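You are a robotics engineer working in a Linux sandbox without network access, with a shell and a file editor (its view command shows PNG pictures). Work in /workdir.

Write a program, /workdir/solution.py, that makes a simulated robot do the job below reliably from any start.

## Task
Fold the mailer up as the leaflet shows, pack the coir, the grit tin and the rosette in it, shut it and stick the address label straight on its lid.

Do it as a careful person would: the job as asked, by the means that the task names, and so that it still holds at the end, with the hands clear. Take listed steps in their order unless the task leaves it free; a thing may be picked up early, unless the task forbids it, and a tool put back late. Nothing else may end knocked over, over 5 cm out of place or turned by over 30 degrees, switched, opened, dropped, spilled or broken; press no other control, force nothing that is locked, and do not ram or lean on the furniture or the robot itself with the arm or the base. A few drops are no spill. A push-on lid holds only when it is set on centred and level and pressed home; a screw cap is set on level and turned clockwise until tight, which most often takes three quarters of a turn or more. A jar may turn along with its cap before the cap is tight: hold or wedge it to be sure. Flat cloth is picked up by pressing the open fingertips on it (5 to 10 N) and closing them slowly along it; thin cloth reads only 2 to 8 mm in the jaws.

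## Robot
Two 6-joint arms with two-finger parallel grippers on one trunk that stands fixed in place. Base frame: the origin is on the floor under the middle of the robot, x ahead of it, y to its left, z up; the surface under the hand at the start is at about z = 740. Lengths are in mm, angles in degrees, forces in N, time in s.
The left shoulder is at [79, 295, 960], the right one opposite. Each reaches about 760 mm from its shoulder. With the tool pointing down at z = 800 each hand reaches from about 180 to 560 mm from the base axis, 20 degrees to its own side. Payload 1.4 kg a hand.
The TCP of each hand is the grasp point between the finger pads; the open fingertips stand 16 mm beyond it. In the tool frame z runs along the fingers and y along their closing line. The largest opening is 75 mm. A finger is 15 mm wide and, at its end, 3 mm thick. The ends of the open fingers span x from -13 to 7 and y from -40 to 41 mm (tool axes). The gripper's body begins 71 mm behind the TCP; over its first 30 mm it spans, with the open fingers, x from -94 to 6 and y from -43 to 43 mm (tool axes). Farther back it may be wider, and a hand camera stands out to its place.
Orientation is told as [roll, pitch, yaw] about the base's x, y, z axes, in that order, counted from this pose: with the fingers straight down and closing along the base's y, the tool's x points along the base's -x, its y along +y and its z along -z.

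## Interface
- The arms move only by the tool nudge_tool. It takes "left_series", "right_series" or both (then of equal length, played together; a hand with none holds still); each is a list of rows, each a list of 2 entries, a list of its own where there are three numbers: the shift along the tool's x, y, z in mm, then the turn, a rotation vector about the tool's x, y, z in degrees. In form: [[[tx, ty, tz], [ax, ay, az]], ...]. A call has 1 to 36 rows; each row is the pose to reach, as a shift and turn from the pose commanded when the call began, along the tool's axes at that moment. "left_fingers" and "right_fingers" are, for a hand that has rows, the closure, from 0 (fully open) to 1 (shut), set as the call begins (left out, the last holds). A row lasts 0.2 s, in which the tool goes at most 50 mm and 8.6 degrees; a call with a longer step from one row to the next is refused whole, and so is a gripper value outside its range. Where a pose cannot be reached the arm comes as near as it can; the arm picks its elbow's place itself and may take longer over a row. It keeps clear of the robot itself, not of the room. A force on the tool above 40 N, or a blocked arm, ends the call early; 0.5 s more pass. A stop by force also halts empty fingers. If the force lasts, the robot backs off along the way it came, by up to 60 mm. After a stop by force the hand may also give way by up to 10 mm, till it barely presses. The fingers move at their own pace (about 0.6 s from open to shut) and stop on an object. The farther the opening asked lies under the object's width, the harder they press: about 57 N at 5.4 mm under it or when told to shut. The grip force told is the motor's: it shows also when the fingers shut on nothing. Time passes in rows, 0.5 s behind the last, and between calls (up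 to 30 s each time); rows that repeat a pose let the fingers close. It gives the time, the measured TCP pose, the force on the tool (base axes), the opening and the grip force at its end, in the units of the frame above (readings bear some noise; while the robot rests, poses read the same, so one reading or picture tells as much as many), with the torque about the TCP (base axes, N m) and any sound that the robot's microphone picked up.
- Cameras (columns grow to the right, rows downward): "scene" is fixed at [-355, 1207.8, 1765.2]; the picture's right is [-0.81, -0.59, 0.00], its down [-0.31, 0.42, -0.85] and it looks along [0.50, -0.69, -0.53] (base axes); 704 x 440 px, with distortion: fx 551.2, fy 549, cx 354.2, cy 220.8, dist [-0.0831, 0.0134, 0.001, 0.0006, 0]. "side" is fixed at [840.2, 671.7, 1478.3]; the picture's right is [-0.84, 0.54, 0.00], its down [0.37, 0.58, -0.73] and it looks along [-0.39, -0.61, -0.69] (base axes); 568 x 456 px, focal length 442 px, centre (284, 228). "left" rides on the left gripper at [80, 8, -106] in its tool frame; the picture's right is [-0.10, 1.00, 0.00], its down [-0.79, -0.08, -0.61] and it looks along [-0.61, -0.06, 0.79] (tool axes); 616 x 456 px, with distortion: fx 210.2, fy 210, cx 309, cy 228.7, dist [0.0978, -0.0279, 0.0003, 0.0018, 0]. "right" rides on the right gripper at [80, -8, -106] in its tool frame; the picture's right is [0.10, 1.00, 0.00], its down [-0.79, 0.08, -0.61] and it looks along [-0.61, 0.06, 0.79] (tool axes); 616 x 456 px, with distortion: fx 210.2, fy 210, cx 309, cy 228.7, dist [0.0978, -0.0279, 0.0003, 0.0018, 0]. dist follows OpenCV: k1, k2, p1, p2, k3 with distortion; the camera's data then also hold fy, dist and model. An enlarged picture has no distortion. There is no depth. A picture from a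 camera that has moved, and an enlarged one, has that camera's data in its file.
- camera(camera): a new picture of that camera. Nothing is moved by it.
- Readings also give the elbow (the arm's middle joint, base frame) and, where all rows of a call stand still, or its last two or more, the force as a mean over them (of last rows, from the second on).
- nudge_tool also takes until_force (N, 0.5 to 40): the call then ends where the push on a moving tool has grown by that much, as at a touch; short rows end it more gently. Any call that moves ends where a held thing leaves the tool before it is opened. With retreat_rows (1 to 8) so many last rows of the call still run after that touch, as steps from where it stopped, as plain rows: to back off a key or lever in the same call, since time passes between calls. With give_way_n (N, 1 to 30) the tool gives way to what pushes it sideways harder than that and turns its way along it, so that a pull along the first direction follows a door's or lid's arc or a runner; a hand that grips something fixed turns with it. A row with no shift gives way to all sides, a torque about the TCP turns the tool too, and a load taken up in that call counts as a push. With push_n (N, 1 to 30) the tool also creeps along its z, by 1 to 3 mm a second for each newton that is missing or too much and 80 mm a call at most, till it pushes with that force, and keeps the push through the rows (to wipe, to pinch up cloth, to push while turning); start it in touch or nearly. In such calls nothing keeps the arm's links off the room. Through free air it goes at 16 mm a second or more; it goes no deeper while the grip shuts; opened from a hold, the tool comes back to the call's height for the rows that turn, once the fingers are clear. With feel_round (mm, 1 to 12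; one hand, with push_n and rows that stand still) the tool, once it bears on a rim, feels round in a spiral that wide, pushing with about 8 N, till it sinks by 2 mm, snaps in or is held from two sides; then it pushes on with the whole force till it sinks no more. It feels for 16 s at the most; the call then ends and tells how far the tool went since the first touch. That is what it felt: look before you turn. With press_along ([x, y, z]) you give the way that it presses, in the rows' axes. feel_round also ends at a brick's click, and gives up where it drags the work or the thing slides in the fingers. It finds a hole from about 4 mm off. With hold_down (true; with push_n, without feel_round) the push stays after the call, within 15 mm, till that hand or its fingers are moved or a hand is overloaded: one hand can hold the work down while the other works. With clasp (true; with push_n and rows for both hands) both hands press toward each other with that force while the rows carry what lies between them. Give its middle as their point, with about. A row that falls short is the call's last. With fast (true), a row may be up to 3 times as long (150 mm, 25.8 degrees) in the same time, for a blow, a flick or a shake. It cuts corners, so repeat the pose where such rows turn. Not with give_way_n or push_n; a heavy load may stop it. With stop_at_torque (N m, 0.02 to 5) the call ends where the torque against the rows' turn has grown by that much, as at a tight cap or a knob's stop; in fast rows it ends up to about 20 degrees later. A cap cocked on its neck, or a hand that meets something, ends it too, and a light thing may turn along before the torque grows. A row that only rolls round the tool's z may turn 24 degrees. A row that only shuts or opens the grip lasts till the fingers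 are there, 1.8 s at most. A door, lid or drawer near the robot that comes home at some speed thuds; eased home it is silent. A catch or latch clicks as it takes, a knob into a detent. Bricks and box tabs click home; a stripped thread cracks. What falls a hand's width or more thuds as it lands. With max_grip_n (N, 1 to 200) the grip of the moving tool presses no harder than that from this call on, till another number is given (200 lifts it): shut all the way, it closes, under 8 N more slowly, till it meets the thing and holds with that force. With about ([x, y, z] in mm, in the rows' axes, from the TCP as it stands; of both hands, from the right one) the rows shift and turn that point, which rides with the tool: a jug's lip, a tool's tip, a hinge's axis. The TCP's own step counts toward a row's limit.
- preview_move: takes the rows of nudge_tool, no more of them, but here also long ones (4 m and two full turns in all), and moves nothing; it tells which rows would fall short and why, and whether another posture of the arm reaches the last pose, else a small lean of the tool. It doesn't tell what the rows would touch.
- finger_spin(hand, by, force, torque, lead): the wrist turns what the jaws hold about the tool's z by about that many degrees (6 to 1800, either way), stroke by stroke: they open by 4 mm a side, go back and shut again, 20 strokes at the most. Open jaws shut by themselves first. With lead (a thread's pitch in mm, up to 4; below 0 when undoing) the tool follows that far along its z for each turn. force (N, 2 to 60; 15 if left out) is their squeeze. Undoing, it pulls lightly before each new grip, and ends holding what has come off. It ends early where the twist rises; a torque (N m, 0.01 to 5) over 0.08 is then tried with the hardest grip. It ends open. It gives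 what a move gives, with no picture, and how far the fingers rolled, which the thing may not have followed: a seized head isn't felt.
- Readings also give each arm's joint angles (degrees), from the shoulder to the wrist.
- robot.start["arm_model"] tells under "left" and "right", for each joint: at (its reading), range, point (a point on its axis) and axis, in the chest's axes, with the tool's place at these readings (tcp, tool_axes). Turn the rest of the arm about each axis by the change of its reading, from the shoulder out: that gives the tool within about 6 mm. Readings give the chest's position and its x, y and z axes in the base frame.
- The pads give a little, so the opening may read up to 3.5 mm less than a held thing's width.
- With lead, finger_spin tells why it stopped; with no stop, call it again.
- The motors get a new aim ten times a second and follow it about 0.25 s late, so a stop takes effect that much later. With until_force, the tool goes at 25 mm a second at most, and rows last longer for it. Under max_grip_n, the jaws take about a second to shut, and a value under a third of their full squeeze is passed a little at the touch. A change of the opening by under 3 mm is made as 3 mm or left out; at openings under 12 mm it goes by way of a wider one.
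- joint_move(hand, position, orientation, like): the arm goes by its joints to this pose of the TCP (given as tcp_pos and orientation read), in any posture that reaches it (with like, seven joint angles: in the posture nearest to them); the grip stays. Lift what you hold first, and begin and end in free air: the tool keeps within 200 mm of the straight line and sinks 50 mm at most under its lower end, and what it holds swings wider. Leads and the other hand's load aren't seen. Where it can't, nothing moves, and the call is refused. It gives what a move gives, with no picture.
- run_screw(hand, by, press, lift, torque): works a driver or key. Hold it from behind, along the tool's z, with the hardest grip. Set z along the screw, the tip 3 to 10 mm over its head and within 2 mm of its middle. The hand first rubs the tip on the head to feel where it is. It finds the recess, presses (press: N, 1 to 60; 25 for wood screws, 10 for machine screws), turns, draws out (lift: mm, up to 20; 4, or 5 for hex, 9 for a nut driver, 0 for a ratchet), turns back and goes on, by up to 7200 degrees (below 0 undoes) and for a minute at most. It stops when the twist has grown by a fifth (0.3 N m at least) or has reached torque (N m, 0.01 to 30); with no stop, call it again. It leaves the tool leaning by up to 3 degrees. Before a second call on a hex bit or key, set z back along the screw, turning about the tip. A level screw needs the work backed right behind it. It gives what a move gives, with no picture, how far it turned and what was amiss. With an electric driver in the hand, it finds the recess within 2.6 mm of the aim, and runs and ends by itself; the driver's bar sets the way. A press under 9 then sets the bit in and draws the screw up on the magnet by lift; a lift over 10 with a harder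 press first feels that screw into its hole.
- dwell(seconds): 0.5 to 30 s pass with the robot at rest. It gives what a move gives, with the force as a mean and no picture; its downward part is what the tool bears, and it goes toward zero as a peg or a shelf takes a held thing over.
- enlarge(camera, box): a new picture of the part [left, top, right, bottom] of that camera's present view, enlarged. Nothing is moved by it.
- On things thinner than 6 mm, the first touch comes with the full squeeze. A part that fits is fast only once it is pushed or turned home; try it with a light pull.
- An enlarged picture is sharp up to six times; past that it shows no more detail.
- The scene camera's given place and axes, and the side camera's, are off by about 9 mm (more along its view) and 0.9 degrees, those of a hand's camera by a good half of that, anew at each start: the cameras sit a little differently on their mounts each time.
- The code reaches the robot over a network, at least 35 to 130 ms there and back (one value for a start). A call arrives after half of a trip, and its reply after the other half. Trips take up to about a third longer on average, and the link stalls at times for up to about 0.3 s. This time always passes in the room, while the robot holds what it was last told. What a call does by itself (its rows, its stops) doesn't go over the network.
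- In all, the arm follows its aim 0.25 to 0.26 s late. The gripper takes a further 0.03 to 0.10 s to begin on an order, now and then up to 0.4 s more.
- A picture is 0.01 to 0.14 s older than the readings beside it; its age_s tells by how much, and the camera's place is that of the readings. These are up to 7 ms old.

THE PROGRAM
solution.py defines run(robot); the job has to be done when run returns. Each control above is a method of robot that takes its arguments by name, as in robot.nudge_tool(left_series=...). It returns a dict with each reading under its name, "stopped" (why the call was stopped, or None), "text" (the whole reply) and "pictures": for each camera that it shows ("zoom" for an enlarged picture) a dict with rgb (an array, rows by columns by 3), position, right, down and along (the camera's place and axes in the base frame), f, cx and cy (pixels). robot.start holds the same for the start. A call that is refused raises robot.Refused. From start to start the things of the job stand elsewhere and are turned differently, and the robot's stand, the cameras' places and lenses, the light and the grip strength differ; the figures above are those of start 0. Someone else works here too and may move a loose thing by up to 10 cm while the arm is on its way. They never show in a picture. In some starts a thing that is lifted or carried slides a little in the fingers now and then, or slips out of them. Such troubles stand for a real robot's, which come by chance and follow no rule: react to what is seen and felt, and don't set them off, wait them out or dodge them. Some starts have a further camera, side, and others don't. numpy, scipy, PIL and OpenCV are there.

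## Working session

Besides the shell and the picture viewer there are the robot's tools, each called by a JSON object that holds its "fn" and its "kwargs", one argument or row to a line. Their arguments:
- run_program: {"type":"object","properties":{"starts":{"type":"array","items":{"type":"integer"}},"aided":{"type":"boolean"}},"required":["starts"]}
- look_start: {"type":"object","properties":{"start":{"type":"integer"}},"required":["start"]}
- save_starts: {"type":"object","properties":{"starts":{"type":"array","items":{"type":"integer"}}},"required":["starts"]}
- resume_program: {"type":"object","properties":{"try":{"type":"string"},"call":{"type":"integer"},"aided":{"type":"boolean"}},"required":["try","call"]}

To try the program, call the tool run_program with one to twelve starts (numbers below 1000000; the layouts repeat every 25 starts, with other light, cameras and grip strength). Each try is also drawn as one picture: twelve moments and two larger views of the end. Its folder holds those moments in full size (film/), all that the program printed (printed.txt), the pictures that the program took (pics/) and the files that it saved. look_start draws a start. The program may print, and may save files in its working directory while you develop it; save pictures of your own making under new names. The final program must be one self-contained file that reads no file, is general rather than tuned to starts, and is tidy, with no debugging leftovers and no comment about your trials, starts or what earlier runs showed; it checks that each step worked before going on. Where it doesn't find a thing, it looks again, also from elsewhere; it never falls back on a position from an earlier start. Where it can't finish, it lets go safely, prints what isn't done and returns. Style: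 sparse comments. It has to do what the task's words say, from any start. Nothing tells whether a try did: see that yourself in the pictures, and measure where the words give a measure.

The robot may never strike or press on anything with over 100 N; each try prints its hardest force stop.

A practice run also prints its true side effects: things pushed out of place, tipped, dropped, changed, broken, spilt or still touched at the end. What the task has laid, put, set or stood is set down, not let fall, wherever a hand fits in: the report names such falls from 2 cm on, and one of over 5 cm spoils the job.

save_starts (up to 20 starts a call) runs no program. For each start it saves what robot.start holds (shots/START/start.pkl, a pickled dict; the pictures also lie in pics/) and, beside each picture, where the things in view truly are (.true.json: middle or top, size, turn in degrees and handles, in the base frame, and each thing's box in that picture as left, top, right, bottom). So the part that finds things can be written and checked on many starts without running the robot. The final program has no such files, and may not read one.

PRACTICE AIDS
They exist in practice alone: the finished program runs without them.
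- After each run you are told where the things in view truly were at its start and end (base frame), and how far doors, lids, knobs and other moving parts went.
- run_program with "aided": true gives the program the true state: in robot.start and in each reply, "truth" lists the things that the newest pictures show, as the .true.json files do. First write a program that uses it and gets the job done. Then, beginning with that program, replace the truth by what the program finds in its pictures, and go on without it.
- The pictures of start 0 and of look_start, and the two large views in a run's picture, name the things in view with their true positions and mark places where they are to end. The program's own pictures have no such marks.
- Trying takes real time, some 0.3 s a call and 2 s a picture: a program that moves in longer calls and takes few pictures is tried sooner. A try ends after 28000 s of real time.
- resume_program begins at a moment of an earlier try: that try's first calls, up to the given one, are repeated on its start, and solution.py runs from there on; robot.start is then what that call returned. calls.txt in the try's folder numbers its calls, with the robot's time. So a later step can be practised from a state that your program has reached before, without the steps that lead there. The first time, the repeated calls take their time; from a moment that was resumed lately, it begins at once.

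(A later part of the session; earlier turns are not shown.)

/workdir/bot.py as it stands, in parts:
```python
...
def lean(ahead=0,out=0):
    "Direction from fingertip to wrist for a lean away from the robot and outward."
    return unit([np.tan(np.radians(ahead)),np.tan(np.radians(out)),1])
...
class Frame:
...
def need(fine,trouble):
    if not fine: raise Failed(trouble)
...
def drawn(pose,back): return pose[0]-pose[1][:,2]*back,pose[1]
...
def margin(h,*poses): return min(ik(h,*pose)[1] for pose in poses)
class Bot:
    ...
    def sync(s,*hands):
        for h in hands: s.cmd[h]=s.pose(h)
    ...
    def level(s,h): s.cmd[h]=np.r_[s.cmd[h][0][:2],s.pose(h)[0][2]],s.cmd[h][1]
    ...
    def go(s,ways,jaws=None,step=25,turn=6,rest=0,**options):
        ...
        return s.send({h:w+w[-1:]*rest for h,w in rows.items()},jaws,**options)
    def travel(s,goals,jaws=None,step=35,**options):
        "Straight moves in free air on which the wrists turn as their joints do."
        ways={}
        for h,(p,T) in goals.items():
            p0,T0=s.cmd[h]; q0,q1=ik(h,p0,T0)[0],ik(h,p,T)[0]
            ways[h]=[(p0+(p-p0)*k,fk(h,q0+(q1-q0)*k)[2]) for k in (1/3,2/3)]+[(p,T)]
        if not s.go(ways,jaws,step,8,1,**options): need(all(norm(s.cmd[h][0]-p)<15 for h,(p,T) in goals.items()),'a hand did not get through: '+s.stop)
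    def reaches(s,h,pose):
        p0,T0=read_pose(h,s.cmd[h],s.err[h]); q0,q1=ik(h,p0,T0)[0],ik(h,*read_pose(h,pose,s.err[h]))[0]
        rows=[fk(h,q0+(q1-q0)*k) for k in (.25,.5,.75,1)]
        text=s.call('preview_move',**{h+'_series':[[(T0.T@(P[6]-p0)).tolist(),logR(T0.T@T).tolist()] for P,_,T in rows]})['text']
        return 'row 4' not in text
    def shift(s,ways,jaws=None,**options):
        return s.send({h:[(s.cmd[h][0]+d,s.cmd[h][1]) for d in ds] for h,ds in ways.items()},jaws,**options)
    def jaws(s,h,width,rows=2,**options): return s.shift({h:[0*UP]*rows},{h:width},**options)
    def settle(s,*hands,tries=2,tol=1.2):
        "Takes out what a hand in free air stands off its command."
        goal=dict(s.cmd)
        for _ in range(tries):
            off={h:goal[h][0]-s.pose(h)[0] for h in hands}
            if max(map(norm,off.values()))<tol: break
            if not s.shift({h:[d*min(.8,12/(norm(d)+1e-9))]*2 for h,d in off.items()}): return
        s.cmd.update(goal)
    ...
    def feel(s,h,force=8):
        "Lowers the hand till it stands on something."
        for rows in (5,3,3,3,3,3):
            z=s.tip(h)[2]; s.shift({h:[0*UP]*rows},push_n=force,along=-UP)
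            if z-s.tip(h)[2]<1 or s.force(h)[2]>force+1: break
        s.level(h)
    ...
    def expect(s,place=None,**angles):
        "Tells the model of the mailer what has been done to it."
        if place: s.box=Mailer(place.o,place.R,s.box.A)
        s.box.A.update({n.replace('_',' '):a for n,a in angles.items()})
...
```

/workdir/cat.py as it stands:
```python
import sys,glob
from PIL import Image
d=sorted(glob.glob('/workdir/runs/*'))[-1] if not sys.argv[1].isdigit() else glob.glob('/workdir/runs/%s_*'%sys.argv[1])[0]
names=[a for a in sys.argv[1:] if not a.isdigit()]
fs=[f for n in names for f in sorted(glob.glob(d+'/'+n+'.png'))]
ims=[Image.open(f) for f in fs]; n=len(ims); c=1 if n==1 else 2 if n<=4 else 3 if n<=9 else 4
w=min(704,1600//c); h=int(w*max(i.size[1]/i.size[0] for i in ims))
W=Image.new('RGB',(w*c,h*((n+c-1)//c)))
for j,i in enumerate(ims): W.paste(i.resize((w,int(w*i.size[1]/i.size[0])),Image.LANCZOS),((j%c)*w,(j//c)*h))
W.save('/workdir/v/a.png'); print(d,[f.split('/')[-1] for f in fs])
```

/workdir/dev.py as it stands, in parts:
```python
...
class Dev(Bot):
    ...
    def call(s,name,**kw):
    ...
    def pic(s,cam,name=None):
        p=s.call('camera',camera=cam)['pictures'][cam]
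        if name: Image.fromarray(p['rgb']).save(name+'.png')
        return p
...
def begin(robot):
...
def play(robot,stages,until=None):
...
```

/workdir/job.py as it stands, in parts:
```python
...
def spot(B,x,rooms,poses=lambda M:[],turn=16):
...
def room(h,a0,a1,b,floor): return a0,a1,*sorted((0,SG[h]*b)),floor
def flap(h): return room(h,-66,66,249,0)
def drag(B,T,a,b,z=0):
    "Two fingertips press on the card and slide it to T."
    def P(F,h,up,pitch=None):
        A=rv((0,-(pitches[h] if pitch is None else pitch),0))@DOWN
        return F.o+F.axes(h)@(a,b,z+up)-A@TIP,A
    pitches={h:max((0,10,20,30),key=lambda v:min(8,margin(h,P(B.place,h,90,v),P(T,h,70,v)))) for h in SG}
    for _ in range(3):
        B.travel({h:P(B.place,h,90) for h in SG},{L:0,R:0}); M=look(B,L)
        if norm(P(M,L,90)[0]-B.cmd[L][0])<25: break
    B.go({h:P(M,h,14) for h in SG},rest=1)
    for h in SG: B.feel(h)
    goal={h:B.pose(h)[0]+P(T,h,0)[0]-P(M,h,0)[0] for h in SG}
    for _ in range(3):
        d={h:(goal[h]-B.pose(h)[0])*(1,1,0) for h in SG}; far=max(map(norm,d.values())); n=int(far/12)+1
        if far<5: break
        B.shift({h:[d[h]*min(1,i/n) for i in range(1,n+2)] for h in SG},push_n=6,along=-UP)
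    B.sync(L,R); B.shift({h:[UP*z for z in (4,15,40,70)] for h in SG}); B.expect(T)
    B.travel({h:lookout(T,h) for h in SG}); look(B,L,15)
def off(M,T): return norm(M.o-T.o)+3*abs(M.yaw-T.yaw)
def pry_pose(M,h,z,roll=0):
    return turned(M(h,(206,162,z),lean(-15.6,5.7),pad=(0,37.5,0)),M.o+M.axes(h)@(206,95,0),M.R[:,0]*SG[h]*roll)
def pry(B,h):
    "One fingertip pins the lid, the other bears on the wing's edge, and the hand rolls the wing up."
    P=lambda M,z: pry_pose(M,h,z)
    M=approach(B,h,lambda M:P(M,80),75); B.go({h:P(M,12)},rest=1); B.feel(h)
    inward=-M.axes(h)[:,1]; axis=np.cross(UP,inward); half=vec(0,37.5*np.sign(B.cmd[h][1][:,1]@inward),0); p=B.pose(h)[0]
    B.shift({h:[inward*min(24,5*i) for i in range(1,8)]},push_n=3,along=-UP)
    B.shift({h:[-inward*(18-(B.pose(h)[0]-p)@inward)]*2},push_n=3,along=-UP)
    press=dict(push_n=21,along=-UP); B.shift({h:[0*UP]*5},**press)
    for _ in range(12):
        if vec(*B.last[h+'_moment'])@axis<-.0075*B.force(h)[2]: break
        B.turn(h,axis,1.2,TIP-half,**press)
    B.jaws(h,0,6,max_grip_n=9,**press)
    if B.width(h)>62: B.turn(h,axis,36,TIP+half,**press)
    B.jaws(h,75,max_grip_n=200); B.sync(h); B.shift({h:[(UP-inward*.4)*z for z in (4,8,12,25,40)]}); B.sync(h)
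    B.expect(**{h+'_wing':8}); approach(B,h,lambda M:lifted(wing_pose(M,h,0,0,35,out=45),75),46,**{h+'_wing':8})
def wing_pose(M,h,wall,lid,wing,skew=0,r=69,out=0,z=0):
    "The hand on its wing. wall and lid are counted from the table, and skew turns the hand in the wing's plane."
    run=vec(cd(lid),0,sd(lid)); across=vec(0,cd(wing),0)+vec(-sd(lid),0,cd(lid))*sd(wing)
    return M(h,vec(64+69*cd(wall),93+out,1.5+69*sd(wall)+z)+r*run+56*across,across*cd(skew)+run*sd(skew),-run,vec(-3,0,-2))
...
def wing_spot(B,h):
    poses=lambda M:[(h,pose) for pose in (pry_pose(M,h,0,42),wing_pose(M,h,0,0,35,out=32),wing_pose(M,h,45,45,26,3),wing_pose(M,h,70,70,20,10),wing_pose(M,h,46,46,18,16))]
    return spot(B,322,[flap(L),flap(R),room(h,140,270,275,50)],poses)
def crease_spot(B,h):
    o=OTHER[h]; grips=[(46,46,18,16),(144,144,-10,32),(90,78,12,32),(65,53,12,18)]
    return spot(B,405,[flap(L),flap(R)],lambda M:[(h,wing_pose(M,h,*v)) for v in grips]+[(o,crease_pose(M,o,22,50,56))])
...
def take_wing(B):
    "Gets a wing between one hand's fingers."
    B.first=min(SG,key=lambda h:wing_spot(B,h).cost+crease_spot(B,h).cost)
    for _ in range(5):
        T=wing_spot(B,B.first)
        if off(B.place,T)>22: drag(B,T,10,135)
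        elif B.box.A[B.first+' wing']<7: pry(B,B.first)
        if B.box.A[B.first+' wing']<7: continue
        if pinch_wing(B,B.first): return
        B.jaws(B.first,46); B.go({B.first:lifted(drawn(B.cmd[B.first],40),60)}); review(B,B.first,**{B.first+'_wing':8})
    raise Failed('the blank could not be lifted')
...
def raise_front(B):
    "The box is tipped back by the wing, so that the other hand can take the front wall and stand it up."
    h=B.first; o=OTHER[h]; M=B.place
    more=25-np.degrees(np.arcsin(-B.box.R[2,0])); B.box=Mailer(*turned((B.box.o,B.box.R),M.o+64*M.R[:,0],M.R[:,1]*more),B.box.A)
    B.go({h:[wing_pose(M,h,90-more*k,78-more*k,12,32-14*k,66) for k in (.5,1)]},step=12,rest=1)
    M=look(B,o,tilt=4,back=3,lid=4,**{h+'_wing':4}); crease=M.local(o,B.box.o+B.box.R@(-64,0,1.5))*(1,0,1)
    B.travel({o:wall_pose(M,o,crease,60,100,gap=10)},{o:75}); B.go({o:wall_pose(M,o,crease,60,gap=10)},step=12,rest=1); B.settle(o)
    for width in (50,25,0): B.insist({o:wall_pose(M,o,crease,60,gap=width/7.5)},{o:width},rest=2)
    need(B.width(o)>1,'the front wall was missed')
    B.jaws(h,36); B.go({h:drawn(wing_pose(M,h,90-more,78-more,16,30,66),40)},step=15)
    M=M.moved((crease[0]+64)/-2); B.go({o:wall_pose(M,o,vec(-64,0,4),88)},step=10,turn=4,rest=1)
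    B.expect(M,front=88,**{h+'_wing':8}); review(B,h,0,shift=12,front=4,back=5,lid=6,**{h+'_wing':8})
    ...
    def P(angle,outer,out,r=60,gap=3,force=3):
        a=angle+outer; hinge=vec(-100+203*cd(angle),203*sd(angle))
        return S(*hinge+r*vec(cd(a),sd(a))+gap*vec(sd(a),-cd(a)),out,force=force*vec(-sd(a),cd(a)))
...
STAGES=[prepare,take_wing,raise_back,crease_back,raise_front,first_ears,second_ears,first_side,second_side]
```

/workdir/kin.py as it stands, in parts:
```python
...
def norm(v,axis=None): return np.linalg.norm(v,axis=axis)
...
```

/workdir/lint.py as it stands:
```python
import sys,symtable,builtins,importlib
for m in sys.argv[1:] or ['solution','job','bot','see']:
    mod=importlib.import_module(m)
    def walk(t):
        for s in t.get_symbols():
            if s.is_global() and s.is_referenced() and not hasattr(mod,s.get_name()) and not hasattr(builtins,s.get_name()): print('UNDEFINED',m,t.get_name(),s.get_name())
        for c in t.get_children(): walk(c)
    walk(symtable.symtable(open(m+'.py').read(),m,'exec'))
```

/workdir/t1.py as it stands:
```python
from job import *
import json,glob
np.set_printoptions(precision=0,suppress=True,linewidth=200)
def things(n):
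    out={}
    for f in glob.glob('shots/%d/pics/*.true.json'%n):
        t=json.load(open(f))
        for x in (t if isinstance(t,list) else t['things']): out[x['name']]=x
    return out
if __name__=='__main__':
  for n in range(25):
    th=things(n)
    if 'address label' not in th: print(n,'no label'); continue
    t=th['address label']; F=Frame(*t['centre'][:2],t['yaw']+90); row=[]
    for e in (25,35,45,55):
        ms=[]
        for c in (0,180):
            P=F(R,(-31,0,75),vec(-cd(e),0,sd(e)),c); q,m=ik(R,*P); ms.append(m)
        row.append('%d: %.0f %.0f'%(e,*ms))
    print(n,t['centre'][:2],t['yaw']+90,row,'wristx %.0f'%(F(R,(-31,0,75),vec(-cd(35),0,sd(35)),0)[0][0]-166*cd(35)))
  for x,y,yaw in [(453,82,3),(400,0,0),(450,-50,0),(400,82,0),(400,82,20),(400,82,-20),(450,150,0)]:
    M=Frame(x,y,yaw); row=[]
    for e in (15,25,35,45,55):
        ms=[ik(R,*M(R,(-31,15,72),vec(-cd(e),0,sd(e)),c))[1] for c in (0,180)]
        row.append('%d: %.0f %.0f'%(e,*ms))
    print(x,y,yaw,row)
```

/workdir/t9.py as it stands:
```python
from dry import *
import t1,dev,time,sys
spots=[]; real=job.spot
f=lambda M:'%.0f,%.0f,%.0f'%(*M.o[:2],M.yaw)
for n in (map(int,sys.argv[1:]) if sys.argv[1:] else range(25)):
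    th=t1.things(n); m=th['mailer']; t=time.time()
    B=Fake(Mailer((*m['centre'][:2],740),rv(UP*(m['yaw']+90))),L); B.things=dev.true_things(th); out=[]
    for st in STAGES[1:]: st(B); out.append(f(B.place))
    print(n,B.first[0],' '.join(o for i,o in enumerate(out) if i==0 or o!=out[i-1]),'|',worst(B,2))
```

```bash
cd /workdir; cat > t8.py <<'E'
from dry import *
np.set_printoptions(precision=0,suppress=True)
for M in [Frame(405,40,0),Frame(405,0,0),Frame(390,-30,0),Frame(375,100,8)]:
  print(M.o)
  for wing in (12,22,32):
    print(wing,[ (skew,int(ik(L,*wing_pose(M,L,65,53,wing,skew,66))[0][3]),int(ik(L,*drawn(wing_pose(M,L,65,53,wing,skew,66),38))[0][3]),int(ik(L,*drawn(wing_pose(M,L,65,53,wing,skew,66),38))[1])) for skew in (0,10,18,30,40)])
E
python3 t8.py
```

```text
[405.  40. 740.]
12 [(0, 14, 59, 5), (10, 62, 85, 2), (18, 81, 106, -18), (30, 103, 110, -22), (40, 107, 112, -25)]
22 [(0, -8, 7, 13), (10, 28, 43, 19), (18, 49, 62, 25), (30, 73, 86, 1), (40, 99, 104, -16)]
32 [(0, -16, -8, 24), (10, 12, 21, 28), (18, 31, 41, 32), (30, 56, 65, 22), (40, 75, 87, 0)]
[405.   0. 740.]
12 [(0, -15, 12, 6), (10, 39, 61, 13), (18, 64, 82, 5), (30, 97, 104, -16), (40, 103, 108, -23)]
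22 [(0, -21, -10, 16), (10, 15, 27, 20), (18, 38, 49, 25), (30, 65, 77, 9), (40, 94, 100, -12)]
32 [(0, -23, -17, 28), (10, 4, 12, 31), (18, 23, 32, 34), (30, 50, 58, 26), (40, 71, 81, 5)]
[390. -30. 740.]
12 [(0, -29, -13, 8), (10, 21, 41, 13), (18, 48, 64, 19), (30, 78, 99, -11), (40, 99, 105, -17)]
22 [(0, -29, -21, 19), (10, 4, 15, 22), (18, 27, 38, 26), (30, 56, 66, 19), (40, 78, 94, -6)]
32 [(0, -29, -24, 32), (10, -2, 4, 33), (18, 16, 24, 36), (30, 43, 51, 34), (40, 64, 73, 12)]
[375. 100. 740.]
12 [(0, 36, 80, 6), (10, 63, 83, 4), (18, 72, 87, 0), (30, 83, 96, -8), (40, 92, 107, -19)]
22 [(0, -5, 19, 11), (10, 28, 46, 19), (18, 45, 59, 25), (30, 63, 74, 13), (40, 75, 86, 1)]
32 [(0, -18, -4, 21), (10, 10, 23, 26), (18, 28, 39, 32), (30, 48, 58, 29), (40, 63, 72, 15)]
```

```bash
cd /workdir; python3 - <<'E'
s=open('job.py').read()
s=s.replace("wing_pose(M,h,90-more*k,78-more*k,12,32-14*k,66)","wing_pose(M,h,90-more*k,78-more*k,12+10*k,32-16*k,66)")
s=s.replace("B.go({h:drawn(wing_pose(M,h,90-more,78-more,16,30,66),40)},step=15)","B.go({h:drawn(B.cmd[h],42)},step=15)")
s=s.replace("(65,53,12,18)]","(65,53,22,16)]")
open('job.py','w').write(s)
E
python3 t9.py 13 1 4; python3 lint.py job eye; cat > solution.py <<'E'
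import sys; sys.path.insert(0,'/workdir')
from dev import *
from job import *
def run(robot): play(robot,STAGES,'first_ears')
E
```

```text
13 l 322,60,-0 405,40,-0 408,40,-0 385,30,-0 385,80,-4 375,40,-0 | pry:59L -7J4
1 r 307,-40,4 405,-20,-0 408,-20,-0 385,0,-0 385,-20,-0 375,40,-0 | pry:59R -7far
4 l 322,100,4 375,100,8 378,100,8 385,110,-8 355,140,-8 375,40,-0 | pry:59L -9J4 raise_back:97L -4J6 crease_back:105R -2far crease_back:107L -3J6 crease_back:107R -1far crease_back:108L 0J6 crease_back:109L 1J6 crease_back:109R -2J4 fold_ear:144R -4J6 fold_ear:145R -4J6 fold_ear:143R -4J6
```

{"fn": "run_program", "kwargs": {
  "starts": [13],
  "aided": true
}}

```text
start 13: the program ran to its end; ended at 83 s after 54 calls; force stops 1, the hardest at 40 N; side effects: none; picture: runs/140_start13/film.png
truly, at the start (base frame, mm): mailer middle [409.0, 68.0, 741.0], turned -92.0 degrees; coir middle [368.0, 440.0, 760.0], turned 103.0 degrees; mailer inside top [413.0, 68.0, 743.0], turned -92.0 degrees; grit tin middle [451.0, 459.0, 760.0], turned 103.0 degrees; rosette middle [533.0, 477.0, 766.0], turned 103.0 degrees; address label middle [503.0, -289.0, 815.0], turned -79.0 degrees; label feeder middle [539.0, -282.0, 777.0], turned -79.0 degrees; mailer right inner wall middle [403.0, -145.0, 741.0], turned to 0.0 degrees (shut 90.0, open 0.0); goods board middle [451.0, 459.0, 744.0], turned 103.0 degrees; mailer right wall top middle [404.0, -107.0, 741.0], turned to 0.0 degrees (shut 90.0, open 0.0); mailer right front ear middle [308.0, -58.0, 741.0], turned to -0.0 degrees (shut 90.0, open 0.0); mailer right outer wall middle [405.0, -70.0, 741.0], turned to 0.0 degrees (shut 90.0, open 0.0); mailer right back ear middle [502.0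, -63.0, 741.0], turned to 0.0 degrees (shut 90.0, open 0.0); mailer left inner wall middle [415.0, 281.0, 741.0], turned to 0.0 degrees (shut 90.0, open 0.0)
truly, at the end (base frame, mm): mailer middle [351.0, 63.0, 742.0], turned -95.0 degrees; coir middle [368.0, 440.0, 760.0], turned 103.0 degrees; mailer inside top [355.0, 62.0, 743.0], turned -95.0 degrees; grit tin middle [451.0, 459.0, 760.0], turned 103.0 degrees; rosette middle [533.0, 477.0, 766.0], turned 103.0 degrees; address label middle [503.0, -289.0, 815.0], turned -79.0 degrees; mailer left lid wing middle [557.0, 164.0, 742.0], turned to 0.4 degrees (shut 90.0, open 0.0); mailer left back ear middle [459.0, 183.0, 742.0], turned to 0.2 degrees (shut 90.0, open 0.0); mailer lid middle [546.0, 46.0, 742.0], turned to -0.0 degrees (shut 90.0, open 0.0); mailer back wall middle [450.0, 55.0, 742.0], turned to -0.0 degrees (shut 90.0, open 0.0); mailer tuck flap middle [639.0, 39.0, 742.0], turned to 0.2 degrees (shut 90.0, open 0.0); mailer left outer wall middle [363.0, 200.0, 742.0], turned to 0.0 degrees (shut 90.0, open 0.0); mailer left wall top middle [366.0, 238.0, 742.0], turned to 0.7 degrees (shut 90.0, open 0.0); mailer right inner wall middle [333.0, -150.0, 742.0], turned to -0.1 degrees (shut 90.0, open 0.0); mailer right wall top middle [337.0, -112.0, 742.0], turned to 0.2 degrees (shut 90.0, open 0.0); mailer left inner wall middle [369.0, 275.0, 742.0], turned to -0.0 degrees (shut 90.0, open 0.0)
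truly, parts that move: mailer right inner wall turns from 90 (shut) to 0 (open) degrees: 0 at the start, -0.1 to 0 on the way, -0.1 at the end; mailer right wall top turns from 90 (shut) to 0 (open) degrees: 0 at the start, 0 to 0.4 on the way, 0.2 at the end; mailer right front ear turns from 90 (shut) to 0 (open) degrees: -0 at the start, -0 to 0.2 on the way, 0.2 at the end; mailer right outer wall turns from 90 (shut) to 0 (open) degrees: 0 at the start, 0 to 0 on the way, -0 at the end; mailer right back ear turns from 90 (shut) to 0 (open) degrees: 0 at the start, 0 to 0.1 on the way, 0.1 at the end; mailer left inner wall turns from 90 (shut) to 0 (open) degrees: 0 at the start, 0 to 0 on the way, -0 at the end; mailer left front ear turns from 90 (shut) to 0 (open) degrees: -0 at the start, -0 to 0.1 on the way, 0.1 at the end; mailer left wall top turns from 90 (shut) to 0 (open) degrees: 0 at the start, 0 to 0.9 on the way, 0.7 at the end
```

```bash
cd /workdir; ./lg | sed -n '/== take_wing/,$p'
```

```text
== take_wing /25 t=32
26 drag:31 trav L 11 132 92 F -8 3 0 w0 R 13 130 92 F -9 5 0 w0 x=399 y=71
27 drag:31 LOOK L q0.44 err 0 0 r-0.2 t0 
28 drag:33 go L 10 132 18 F -1 1 2 w0 R 9 130 18 F 1 1 3 w0
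29 drag:34 feel L 11 132 3 F -1 1 4 w0
30 drag:34 feel L 11 132 3 F -4 1 11 w0
31 drag:34 feel R 10 129 4 F -1 1 3 w0
32 drag:34 feel R 9 130 3 F -5 4 9 w0
33 drag:39 shif L -5 126 3 F 8 2 12 w0 R -5 130 4 F 8 -1 8 w0 x=361 y=66
34 drag:39 shif L -10 127 4 F 7 1 11 w0 R -6 130 4 F 7 -1 9 w0 x=339 y=63
35 drag:40 shif L -18 128 70 F 2 -1 -2 w0 R -11 134 68 F 1 -1 -3 w0 x=336
36 drag:41 trav L -81 215 172 F 1 -1 -3 w0 R -70 221 174 F 5 -2 1 w0
37 drag:41 LOOK L q0.45 err -1 1 r-0.2 t0 
38 approach:63 trav L 190 126 66 F -11 2 0 w74.9
39 pry:48 LOOK L q0.43 err 2 -3 r-0.2 t0 
40 pry:48 go L 178 125 4 F -3 1 15 w74.9
41 pry:48 feel L 179 125 5 F -3 0 12 w74.9
42 pry:50 shif L 181 108 5 F -9 4 5 w74.9 x=338
43 pry:51 shif L 178 108 5 F -8 2 6 w74.9 yaw=-3
44 pry:52 shif L 181 109 1 F -3 1 18 w74.9 x=341 y=60
45 pry:55 turn L 181 112 1 F 2 0 23 w74.9
46 pry:55 turn L 181 112 1 F 2 0 23 w74.9
47 pry:55 turn L 180 111 0 F 3 4 24 w74.9
48 pry:56 jaws L 181 110 0 F 1 3 22 w71
49 pry:57 turn L 214 74 35 F -6 -2 11 w28.9 y=68 !! left h..(row 13: the arm can't take that pose from this posture; short by 1.0 mm and 1.0 degrees) !! stopped in row 14 (left hand): the force on the tool passed its limit at 40 N (the readings are from after 
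50 pry:58 jaws L 198 95 30 F -4 2 9 w74.5
51 pry:58 shif L 200 104 59 F 10 -5 -1 w74.9 y=65
52 approach:63 trav L 199 116 60 F -9 3 0 w46 !! left h..(row 3: the arm can't take that pose from this posture; short by 7.0 mm and 6.0 degrees)
FAILED a hand did not get through: out of reach
  ALL  | M [341.  65.] -4
54 82.7 s camera
```

```bash
cd /workdir; python3 - <<'E'
s=open('bot.py').read()
a=s.index('    def travel'); b=s.index('    def reaches')
s=s[:a]+'''    def travel(s,goals,jaws=None,step=35):
        "Nearly straight moves in free air on which the wrists turn as their joints do."
        def between(h,k):
            (p0,T0),(p1,T1)=s.cmd[h],goals[h]; P,_,T=fk(h,ik(h,p0,T0)[0]*(1-k)+ik(h,p1,T1)[0]*k); p=p0+(p1-p0)*k
            return p if margin(h,(p,T))>4 else P[6],T
        for _ in range(2):
            if s.go({h:[between(h,k) for k in (.25,.5,.75)]+[goals[h]] for h in goals},jaws,step,8,1): return s.settle(*goals,tries=1,tol=7)
            if s.stop!='out of reach': break
        need(all(norm(s.cmd[h][0]-p)<15 for h,(p,T) in goals.items()),'a hand did not get through: '+s.stop)
'''+s[b:]
open('bot.py','w').write(s)
s=open('job.py').read()
s=s.replace("    B.sync(L,R); B.shift({h:[UP*z for z in (4,15,40,70)] for h in SG}); B.expect(T)","    for h in SG: B.level(h)\n    B.shift({h:[UP*z for z in (4,15,40,70)] for h in SG}); B.expect(T)")
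s=s.replace("B.go({h:P(M,12)},rest=1); B.feel(h)\n    inward","B.go({h:P(M,22)},rest=1); B.settle(h); B.go({h:P(M,10)}); B.feel(h)\n    inward")
s=s.replace("if off(B.place,T)>22: drag","if off(B.place,T)>(22 if B.box.A[B.first+' wing']>7 else 13): drag")
s=s.replace("return spot(B,322,[flap(L),flap(R),room(h,140","return spot(B,310,[flap(L),flap(R),room(h,140")
s=s.replace("(pry_pose(M,h,0,42),","(pry_pose(M,h,12,44),")
s=s.replace("    for _ in range(5):\n        T=wing_spot(B,B.first)\n","    T=wing_spot(B,B.first)\n    for _ in range(7):\n")
open('job.py','w').write(s)
E
python3 t9.py 13 1 4 15 5; grep -n "def drag" -A18 job.py | head -5; cat runs/140_start13/calls.txt | sed -n 24,27p
```

```text
13 l 310,60,-0 405,40,-0 408,40,-0 385,30,-0 385,80,-4 375,40,-0 | 
1 l 280,10,4 405,-20,-0 408,-20,-0 385,-20,-0 355,10,-8 375,40,-0 | 
4 l 310,90,-0 375,100,8 378,100,8 385,110,-8 355,140,-8 375,40,-0 | pry:60L -2J4 raise_back:98L -4J6 crease_back:106R -2far crease_back:108L -3J6 crease_back:108R -1far crease_back:109L 0J6 crease_back:110L 1J6 crease_back:110R -2J4 fold_ear:145R -4J6 fold_ear:146R -4J6 fold_ear:144R -4J6
15 l 310,60,-0 405,20,-0 408,20,-0 385,20,-0 385,90,-0 375,40,-0 | 
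5 r 310,-90,-0 390,-70,-4 393,-70,-4 385,-80,-0 385,-90,-0 375,40,-0 | pry:60R -2J4
24:def drag(B,T,a,b,z=0):
25-    "Two fingertips press on the card and slide it to T."
26-    def P(F,h,up,pitch=None):
27-        A=rv((0,-(pitches[h] if pitch is None else pitch),0))@DOWN
28-        return F.o+F.axes(h)@(a,b,z+up)-A@TIP,A
24 32.1 s camera
25 32.3 s camera
26 38.4 s nudge_tool
27 38.4 s camera
```

{"fn": "resume_program", "kwargs": {
  "try": "140_start13",
  "call": 25,
  "aided": true
}}

```text
start 13: the program ran to its end; ended at 299 s after 115 calls; force stops 1, the hardest at 40 N; side effects: parcel left dust is still touched; picture: runs/141_start13/film.png
truly, at the start (base frame, mm): mailer middle [409.0, 68.0, 741.0], turned -92.0 degrees; coir middle [368.0, 440.0, 760.0], turned 103.0 degrees; mailer inside top [413.0, 68.0, 743.0], turned -92.0 degrees; grit tin middle [451.0, 459.0, 760.0], turned 103.0 degrees; rosette middle [533.0, 477.0, 766.0], turned 103.0 degrees; address label middle [503.0, -289.0, 815.0], turned -79.0 degrees; label feeder middle [539.0, -282.0, 777.0], turned -79.0 degrees; mailer right inner wall middle [403.0, -145.0, 741.0], turned to 0.0 degrees (shut 90.0, open 0.0); goods board middle [451.0, 459.0, 744.0], turned 103.0 degrees; mailer right wall top middle [404.0, -107.0, 741.0], turned to 0.0 degrees (shut 90.0, open 0.0); mailer right front ear middle [308.0, -58.0, 741.0], turned to -0.0 degrees (shut 90.0, open 0.0); mailer right outer wall middle [405.0, -70.0, 741.0], turned to 0.0 degrees (shut 90.0, open 0.0); mailer right back ear middle [502.0, -63.0, 741.0], turned to 0.0 degrees (shut 90.0, open 0.0); mailer left inner wall middle [415.0, 281.0, 741.0], turned to 0.0 degrees (shut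 90.0, open 0.0)
truly, at the end (base frame, mm): mailer middle [432.0, 7.0, 742.0], turned -93.0 degrees; coir middle [368.0, 440.0, 760.0], turned 103.0 degrees; mailer inside top [436.0, 7.0, 744.0], turned -93.0 degrees; grit tin middle [451.0, 459.0, 760.0], turned 103.0 degrees; rosette middle [533.0, 477.0, 766.0], turned 103.0 degrees; address label middle [503.0, -289.0, 815.0], turned -79.0 degrees; mailer left lid wing middle [547.0, 118.0, 864.0], turned to 20.7 degrees (shut 90.0, open 0.0); mailer left back ear middle [523.0, 127.0, 772.0], turned to -30.2 degrees (shut 90.0, open 0.0); mailer lid middle [547.0, 1.0, 858.0], turned to -30.3 degrees (shut 90.0, open 0.0); mailer left outer wall middle [440.0, 145.0, 742.0], turned to 0.5 degrees (shut 90.0, open 0.0); mailer left wall top middle [443.0, 183.0, 742.0], turned to 0.6 degrees (shut 90.0, open 0.0); mailer tuck flap middle [607.0, -2.0, 930.0], turned to 0.4 degrees (shut 90.0, open 0.0); mailer left inner wall middle [445.0, 220.0, 742.0], turned to -0.0 degrees (shut 90.0, open 0.0); mailer back wall middle [502.0, 3.0, 776.0], turned to 80.7 degrees (shut 90.0, open 0.0); mailer left front ear middle [343.0, 141.0, 742.0], turned to 1.2 degrees (shut 90.0, open 0.0); mailer right inner wall middle [420.0, -206.0, 747.0], turned to 0.8 degrees (shut 90.0, open 0.0)
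truly, parts that move: mailer right inner wall turns from 90 (shut) to 0 (open) degrees: 0 at the start, 0 to 0.8 on the way, 0.8 at the end; mailer right wall top turns from 90 (shut) to 0 (open) degrees: 0 at the start, 0 to 1.1 on the way, 1 at the end; mailer right front ear turns from 90 (shut) to 0 (open) degrees: -0 at the start, -0 to 0.1 on the way, 0.1 at the end; mailer right outer wall turns from 90 (shut) to 0 (open) degrees: 0 at the start, 0 to 0.2 on the way, 0.2 at the end; mailer right back ear turns from 90 (shut) to 0 (open) degrees: 0 at the start, -78.8 to 0.1 on the way, -42.2 at the end; mailer left inner wall turns from 90 (shut) to 0 (open) degrees: 0 at the start, 0 to 0 on the way, -0 at the end; mailer left front ear turns from 90 (shut) to 0 (open) degrees: -0 at the start, -0 to 1.2 on the way, 1.2 at the end; mailer left wall top turns from 90 (shut) to 0 (open) degrees: 0 at the start, 0 to 1.1 on the way, 0.6 at the end
```

```bash
cd /workdir; ./lg
```

```text
== take_wing /25 t=32
26 drag:31 trav L 11 132 92 F -7 1 0 w0 R 13 129 93 F -4 3 0 w0 x=399 y=71
27 drag:31 LOOK L q0.43 err 0 1 r-0.1 t0 
28 drag:33 go L 10 133 18 F -1 0 3 w0 R 9 129 18 F 0 0 3 w0
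29 drag:34 feel L 10 133 3 F -2 1 4 w0
30 drag:34 feel L 10 133 3 F -4 2 11 w0
31 drag:34 feel R 9 129 4 F -1 1 3 w0
32 drag:34 feel R 9 130 3 F -4 2 10 w0
33 drag:39 shif L -9 127 3 F 8 2 13 w0 R -9 129 4 F 8 -1 9 w0 x=353 y=65
34 drag:39 shif L -14 126 3 F 8 0 12 w0 R -9 130 3 F 7 -2 9 w0 x=332 y=62
35 drag:41 shif L -27 129 70 F 0 1 -2 w0 R -20 137 69 F 1 0 -3 w0 x=328
36 drag:42 trav L -74 213 168 F 4 2 0 w0 R -67 214 168 F 5 -1 2 w0
37 drag:42 LOOK L q0.45 err -1 1 r-0.6 t0 
38 drag:31 trav L 11 132 90 F -6 2 0 w0 R 9 128 89 F -5 5 0 w0
39 drag:31 LOOK L q0.43 err 2 2 r-0.5 t0 
40 drag:33 go L 13 134 15 F -2 -1 2 w0 R 10 127 15 F 0 2 3 w0
41 drag:34 feel L 13 133 3 F -1 0 4 w0
42 drag:34 feel L 13 133 3 F -2 1 11 w0
43 drag:34 feel R 9 127 3 F -1 2 6 w0
44 drag:34 feel R 9 127 3 F -1 1 12 w0
45 drag:39 shif L 9 131 2 F 6 2 16 w0 R 6 127 3 F 8 0 11 w0
46 drag:39 shif L 8 130 4 F 8 2 10 w0 R 5 128 4 F 8 0 9 w0 x=320
47 drag:39 shif L 5 130 4 F 8 2 10 w0 R 5 127 4 F 6 0 10 w0 x=316 y=60
48 drag:41 shif L -12 131 69 F 1 -1 -4 w0 R -3 132 67 F 1 1 -3 w0 x=313
49 drag:42 trav L -58 215 166 F 4 1 1 w0 R -53 211 166 F 3 -2 1 w0
50 drag:42 LOOK L q0.45 err -2 1 r-0.3 t0 
51 approach:63 trav L 210 122 86 F -9 3 0 w74.9
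52 pry:49 LOOK L q0.47 err 0 1 r-0.1 t0 
53 pry:49 go L 207 124 28 F -1 1 3 w74.9
54 pry:49 sett L 206 124 26 F 1 0 2 w74.9
55 pry:49 go L 204 125 15 F -1 1 3 w74.9
56 pry:49 feel L 205 125 6 F -4 0 8 w74.9
57 pry:49 feel L 205 125 6 F -7 1 12 w74.9
58 pry:51 shif L 207 112 5 F -9 5 5 w74.9
59 pry:52 shif L 207 113 5 F -2 2 7 w74.9
60 pry:53 shif L 206 114 2 F -6 2 19 w74.9
61 pry:56 turn L 206 113 2 F -8 3 22 w74.9
62 pry:56 turn L 206 112 1 F -7 4 22 w74.9
63 pry:56 turn L 206 112 1 F -7 7 23 w74.9
64 pry:57 jaws L 206 112 1 F 0 5 22 w74.1
65 pry:58 turn L 209 109 18 F 2 -6 18 w46.4 Lwin=14
66 pry:59 jaws L 209 118 26 F 1 -4 20 w73.3
67 pry:59 shif L 207 125 36 F 10 -7 -3 w74.5
68 approach:63 trav L 201 169 98 F -12 -4 1 w45.6
69 pry:60 LOOK L q0.46 err 2 1 r-0.6 t0 Lwin=3/14
70 approach:63 trav L 207 121 85 F 7 -2 0 w74.5
71 pry:49 LOOK L q0.44 err 2 1 r0.0 t0 Lwin=4/14
72 pry:49 go L 209 123 31 F -1 -1 3 w74.5
73 pry:49 sett L 209 125 25 F -1 0 2 w74.5
74 pry:49 sett L 208 126 25 F 1 0 2 w74.5
75 pry:49 go L 207 125 14 F 0 0 3 w74.5
76 pry:49 feel L 206 126 6 F -5 1 8 w74.5
77 pry:49 feel L 207 126 6 F -7 1 12 w74.5
78 pry:51 shif L 207 112 5 F -8 5 5 w74.9
79 pry:52 shif L 208 113 5 F 4 -2 9 w74.5
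80 pry:53 shif L 207 114 2 F -5 2 20 w74.5
81 pry:56 turn L 207 113 2 F -8 2 21 w74.5
82 pry:56 turn L 207 113 1 F -7 3 22 w74.5
83 pry:56 turn L 207 112 1 F 1 4 23 w74.5
84 pry:56 turn L 207 112 1 F -8 9 23 w74.1
85 pry:57 jaws L 207 111 1 F 0 6 22 w71
86 pry:58 turn L 210 112 20 F 0 -5 19 w55 Lwin=56
87 pry:59 jaws L 211 118 26 F -1 -4 22 w73.7 Lwin=24
88 pry:59 shif L 208 127 36 F 9 -6 -2 w74.9
89 approach:63 trav L 214 168 95 F -12 -4 0 w45.6 Lwin=18 x=310
90 approach:63 trav L 200 165 99 F 12 4 -2 w45.6
91 pry:60 LOOK L q0.47 err 3 2 r-0.8 t0 Lwin=20/18
92 pinch_wing:67 go L 198 153 35 F -7 -2 3 w45.6
93 pinch_wing:67 sett L 204 155 31 F -12 -3 2 w45.6
94 pinch_wing:67 sett L 204 156 30 F 3 1 0 w45.6
95 pinch_wing:67 feel L 202 154 22 F -5 -1 3 w45.6
96 pinch_wing:67 feel L 203 154 21 F -8 0 7 w45.6
97 pinch_wing:68 shif L 203 133 23 F 10 3 0 w45.6 !! stopped in row 7 (left hand): the force on the tool passed its limit at 40 N (the readings are from after the 
98 pinch_wing:68 jaws L 203 132 28 F 0 1 1 w2 Lwin=32 y=57
== raise_back /98 t=151
99 raise_back:93 trav R -31 27 87 F -3 6 1 w0
100 raise_back:93 go R -29 25 14 F -1 -1 3 w0
101 raise_back:93 hold R -28 26 5 F -3 2 9 w0
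102 raise_back:93 hold R -30 26 3 F -6 -1 27 w0
103 raise_back:94 go L 147 141 107 F -5 -2 4 w2 back=42 lid=7 Lwin=18
104 raise_back:94 unho R -26 22 27 F -1 0 -4 w0
105 raise_back:95 go L 151 140 106 F -11 -2 3 w2 R -25 32 43 F -3 2 2 w0 lid=4 x=396 y=47 yaw=4
106 raise_back:95 go R -28 34 17 F 0 0 4 w0
107 raise_back:95 hold R -29 35 4 F -2 1 6 w0
108 raise_back:95 hold R -28 35 5 F -7 2 12 w0
109 raise_back:95 hold R -30 35 3 F -3 -2 20 w0
110 raise_back:96 go L 46 143 128 F 0 8 13 w2 back=86 lid=22 Lwin=3 x=398
111 raise_back:96 unho R -33 40 26 F 4 -5 -3 w0 back=89 lid=20 x=395 y=43 yaw=1
112 raise_back:97 go R -20 205 130 F 0 -1 -3 w0 Lwin=5
113 raise_back:98 go L -37 147 87 F -2 2 6 w2 R 70 196 132 F -7 3 -1 w0 lid=11 Lwin=-4 y=30 yaw=-1
== crease_back /113 t=186
114 crease_back:103 LOOK R q0.36 err 1 -1 r-0.3 t0 back=136/89? lid=11/11 Lwin=-10/-5
115 crease_back:106 go R 24 50 57 F -9 7 -1 w0 back=136
116 crease_back:108 go L -35 144 91 F -5 5 2 w2 R 10 50 45 F 5 -1 14 w0 back=142 lid=-2 Lbe=-9 Lwin=-8 Rbe=-9 x=401 y=22
117 crease_back:108 go L -41 144 81 F -7 9 13 w2 R 1 52 34 F 5 2 24 w0 back=149 lid=-7 Lbe=-26 Rbe=-26
118 crease_back:108 go L -42 144 76 F -8 10 14 w2 R -1 53 27 F 5 0 29 w0 back=152 lid=-10 Rbe=-37
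119 crease_back:108 go L -44 144 73 F -3 5 4 w2 R -4 53 22 F 3 0 30 w0 back=157 lid=-15 Rbe=-55
120 crease_back:108 go L -46 145 69 F -1 0 0 w2 R -5 54 18 F 0 0 29 w0 back=162 lid=-22 Rbe=-74
121 crease_back:109 go L -18 147 84 F -13 -3 1 w3.1 lid=-54 Lbe=-79 Lwin=-4 Rbe=-79
122 crease_back:110 go L -33 146 89 F 1 -2 -4 w2 R 16 39 61 F -9 7 0 w0 back=149 lid=-17 Lbe=-48 Rbe=-48
123 crease_back:110 go R 90 219 128 F 7 -2 -2 w0
124 crease_back:111 go L 45 147 132 F -6 -1 3 w2 Lbe=-42 Lwin=12 Rbe=-42 x=421 y=18 tilt=2
125 approach:63 trav R -83 208 170 F 5 0 1 w74.9 back=106 lid=-25
126 crease_back:112 LOOK R q0.39 err -2 0 r-0.4 t1 back=105/106 lid=-25/-25 Lbe=-0/-42 Lwin=12/12
127 approach:63 trav R -56 216 171 F -7 0 -1 w74.9
128 crease_back:112 LOOK R q0.43 err -1 -2 r-0.4 t5 back=106/106? lid=-26/-26 Lbe=-0/-42 Lwin=11/12
== raise_front /128 t=215
129 raise_front:121 go L 106 134 129 F -9 7 11 w2.3 back=82 lid=-33 Lwin=21 tilt=0
130 raise_front:122 LOOK R q0.20 err 11 -3 r1.6 t33 back=113/82 lid=-32/-33 Lbe=-1/-40 Lwin=14/21
131 look:58 go R -54 210 171 F -1 0 0 w74.9 lid=-30 Lbe=-31 x=423 y=11
132 look:58 trav R -44 212 171 F -7 0 -2 w74.9
133 raise_front:122 LOOK R q0.20 err 8 -3 r0.4 t29 back=109/81 lid=-29/-30 Lbe=-1/-31 Lwin=16/21
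134 look:58 go R -43 211 171 F -2 0 0 w74.9
135 look:58 trav R -68 212 195 F 5 0 2 w74.9
136 raise_front:122 LOOK R q0.23 err 3 -1 r-0.2 t18 back=101/81 lid=-29/-30 Lbe=-1/-30 Lwin=13/21
137 look:58 go R -69 212 195 F 2 0 0 w74.9
138 look:58 trav R -92 213 221 F 5 0 3 w74.9
FAILED the mailer is not to be seen as it should be
  ALL back 81 | lid -30 | left back ear -30 | left wing 21 | right back ear -42 | M [423.2  10.4] -2
140 299.2 s camera
```

```bash
cd /workdir; ls runs/141_start13 runs/141_start13/film; python3 cat.py 'z[LR]' film/1[01]*
```

```text
runs/141_start13:
calls.txt
film
film.png
log.txt
looks
pics
printed.txt
solution.py
zL.png
zR.png

runs/141_start13/film:
00_0s.png
01_21s.png
02_39s.png
03_55s.png
04_73s.png
05_94s.png
06_107s.png
07_130s.png
08_155s.png
09_186s.png
10_243s.png
11_299s.png
/workdir/runs/141_start13 ['zL.png', 'zR.png', '10_243s.png', '11_299s.png']
```

View /workdir/runs/141_start13/film.png

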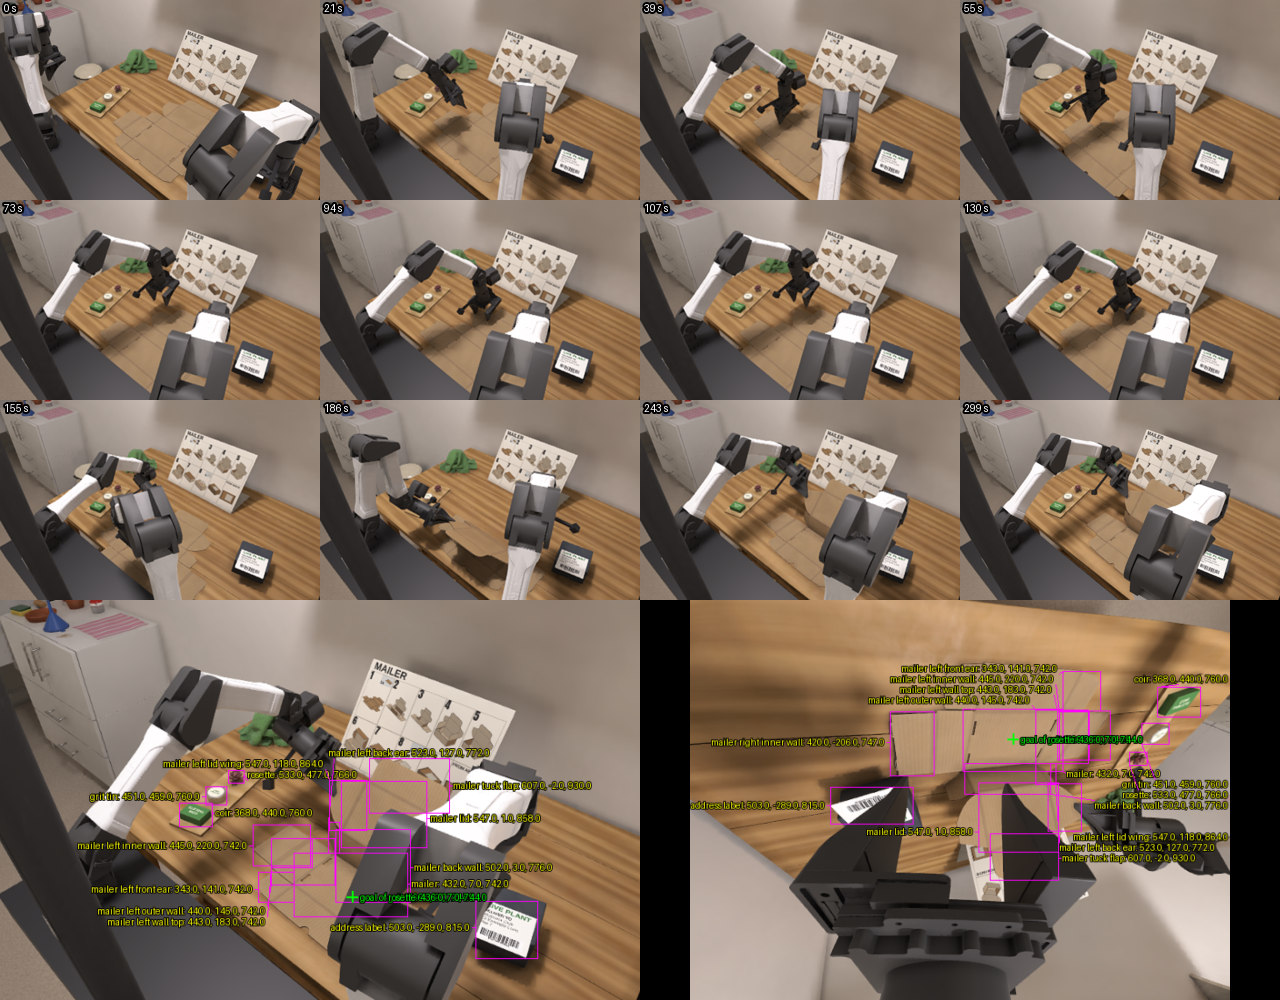

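```bash
cd /workdir; cat > solution.py <<'E'
import sys; sys.path.insert(0,'/workdir')
from dev import *
from job import *
def run(robot):
    B=begin(robot); h=L; M=B.place; o=R
    def s(t): print(t,{n[7:]:(round(B.th[n]['centre'][2]-741.5),B.th[n].get('now')) for n in ('mailer','mailer front wall','mailer back wall','mailer lid','mailer right outer wall') if n in B.fresh},B.th['mailer']['tilt'])
    T=Frame(350,40,0)
    B.travel({o:T(o,(-60,110,150),lean(-8,20))})
    B.go({h:wing_pose(T,h,90,70,16,26,66)},step=12,rest=1); s('tow')
    for wall,lid,z in [(80,50,0),(70,38,0),(60,28,0),(50,18,0),(70,38,25),(70,38,50),(80,50,50),(90,70,0)]:
        B.go({h:wing_pose(T,h,wall,lid,22,np.interp(lid,[20,50,70],[3,16,26]),66,z=z)},step=12,rest=2); s((wall,lid,z))
        if z==0 and wall==60: B.call('dwell',seconds=10); s('later'); B.pic(R,'a1')
    B.jaws(h,36); B.go({h:drawn(B.cmd[h],42)},step=15); s('free'); B.call('dwell',seconds=10); s('later')
E
```

```text
(no output)
```

{"fn": "resume_program", "kwargs": {
  "try": "141_start13",
  "call": 128,
  "aided": true
}}

```text
start 13: the program ran to its end; ended at 257 s after 15 calls; force stops 1, the hardest at 40 N; side effects: none; picture: runs/142_start13/film.png
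truly, at the start (base frame, mm): mailer middle [409.0, 68.0, 741.0], turned -92.0 degrees; coir middle [368.0, 440.0, 760.0], turned 103.0 degrees; mailer inside top [413.0, 68.0, 743.0], turned -92.0 degrees; grit tin middle [451.0, 459.0, 760.0], turned 103.0 degrees; rosette middle [533.0, 477.0, 766.0], turned 103.0 degrees; address label middle [503.0, -289.0, 815.0], turned -79.0 degrees; label feeder middle [539.0, -282.0, 777.0], turned -79.0 degrees; mailer right inner wall middle [403.0, -145.0, 741.0], turned to 0.0 degrees (shut 90.0, open 0.0); goods board middle [451.0, 459.0, 744.0], turned 103.0 degrees; mailer right wall top middle [404.0, -107.0, 741.0], turned to 0.0 degrees (shut 90.0, open 0.0); mailer right front ear middle [308.0, -58.0, 741.0], turned to -0.0 degrees (shut 90.0, open 0.0); mailer right outer wall middle [405.0, -70.0, 741.0], turned to 0.0 degrees (shut 90.0, open 0.0); mailer right back ear middle [502.0, -63.0, 741.0], turned to 0.0 degrees (shut 90.0, open 0.0); mailer left inner wall middle [415.0, 281.0, 741.0], turned to 0.0 degrees (shut 90.0, open 0.0)
truly, at the end (base frame, mm): mailer middle [332.0, 39.0, 741.0], turned -97.0 degrees; coir middle [368.0, 440.0, 760.0], turned 103.0 degrees; mailer inside top [336.0, 39.0, 743.0], turned -97.0 degrees; grit tin middle [451.0, 459.0, 760.0], turned 103.0 degrees; rosette middle [533.0, 477.0, 766.0], turned 103.0 degrees; address label middle [503.0, -290.0, 815.0], turned -79.0 degrees; mailer left lid wing middle [436.0, 144.0, 868.0], turned to 8.0 degrees (shut 90.0, open 0.0); mailer right lid wing middle [408.0, -90.0, 867.0], turned to 0.2 degrees (shut 90.0, open 0.0); mailer left back ear middle [429.0, 150.0, 775.0], turned to -38.9 degrees (shut 90.0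, open 0.0); mailer right outer wall middle [314.0, -98.0, 742.0], turned to 0.5 degrees (shut 90.0, open 0.0); mailer right back ear middle [398.0, -92.0, 775.0], turned to -40.0 degrees (shut 90.0, open 0.0); mailer left wall top middle [355.0, 214.0, 742.0], turned to 0.6 degrees (shut 90.0, open 0.0); mailer left inner wall middle [360.0, 251.0, 742.0], turned to -0.0 degrees (shut 90.0, open 0.0); mailer lid middle [423.0, 27.0, 866.0], turned to -28.0 degrees (shut 90.0, open 0.0); mailer right wall top middle [309.0, -135.0, 742.0], turned to 1.2 degrees (shut 90.0, open 0.0); mailer left outer wall middle [350.0, 176.0, 742.0], turned to 0.0 degrees (shut 90.0, open 0.0)
truly, parts that move: mailer right inner wall turns from 90 (shut) to 0 (open) degrees: 0 at the start, 0 to 0 on the way, -0 at the end; mailer right wall top turns from 90 (shut) to 0 (open) degrees: 0 at the start, 0 to 1.3 on the way, 1.2 at the end; mailer right front ear turns from 90 (shut) to 0 (open) degrees: -0 at the start, -0 to 1.2 on the way, 1.2 at the end; mailer right outer wall turns from 90 (shut) to 0 (open) degrees: 0 at the start, 0 to 0.7 on the way, 0.5 at the end; mailer right back ear turns from 90 (shut) to 0 (open) degrees: 0 at the start, -78.8 to 0.1 on the way, -40 at the end; mailer left inner wall turns from 90 (shut) to 0 (open) degrees: 0 at the start, 0 to 0 on the way, -0 at the end; mailer left front ear turns from 90 (shut) to 0 (open) degrees: -0 at the start, -0 to 0.1 on the way, 0.1 at the end; mailer left outer wall turns from 90 (shut) to 0 (open) degrees: 0 at the start, 0 to 3.6 on the way, 0 at the end
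```

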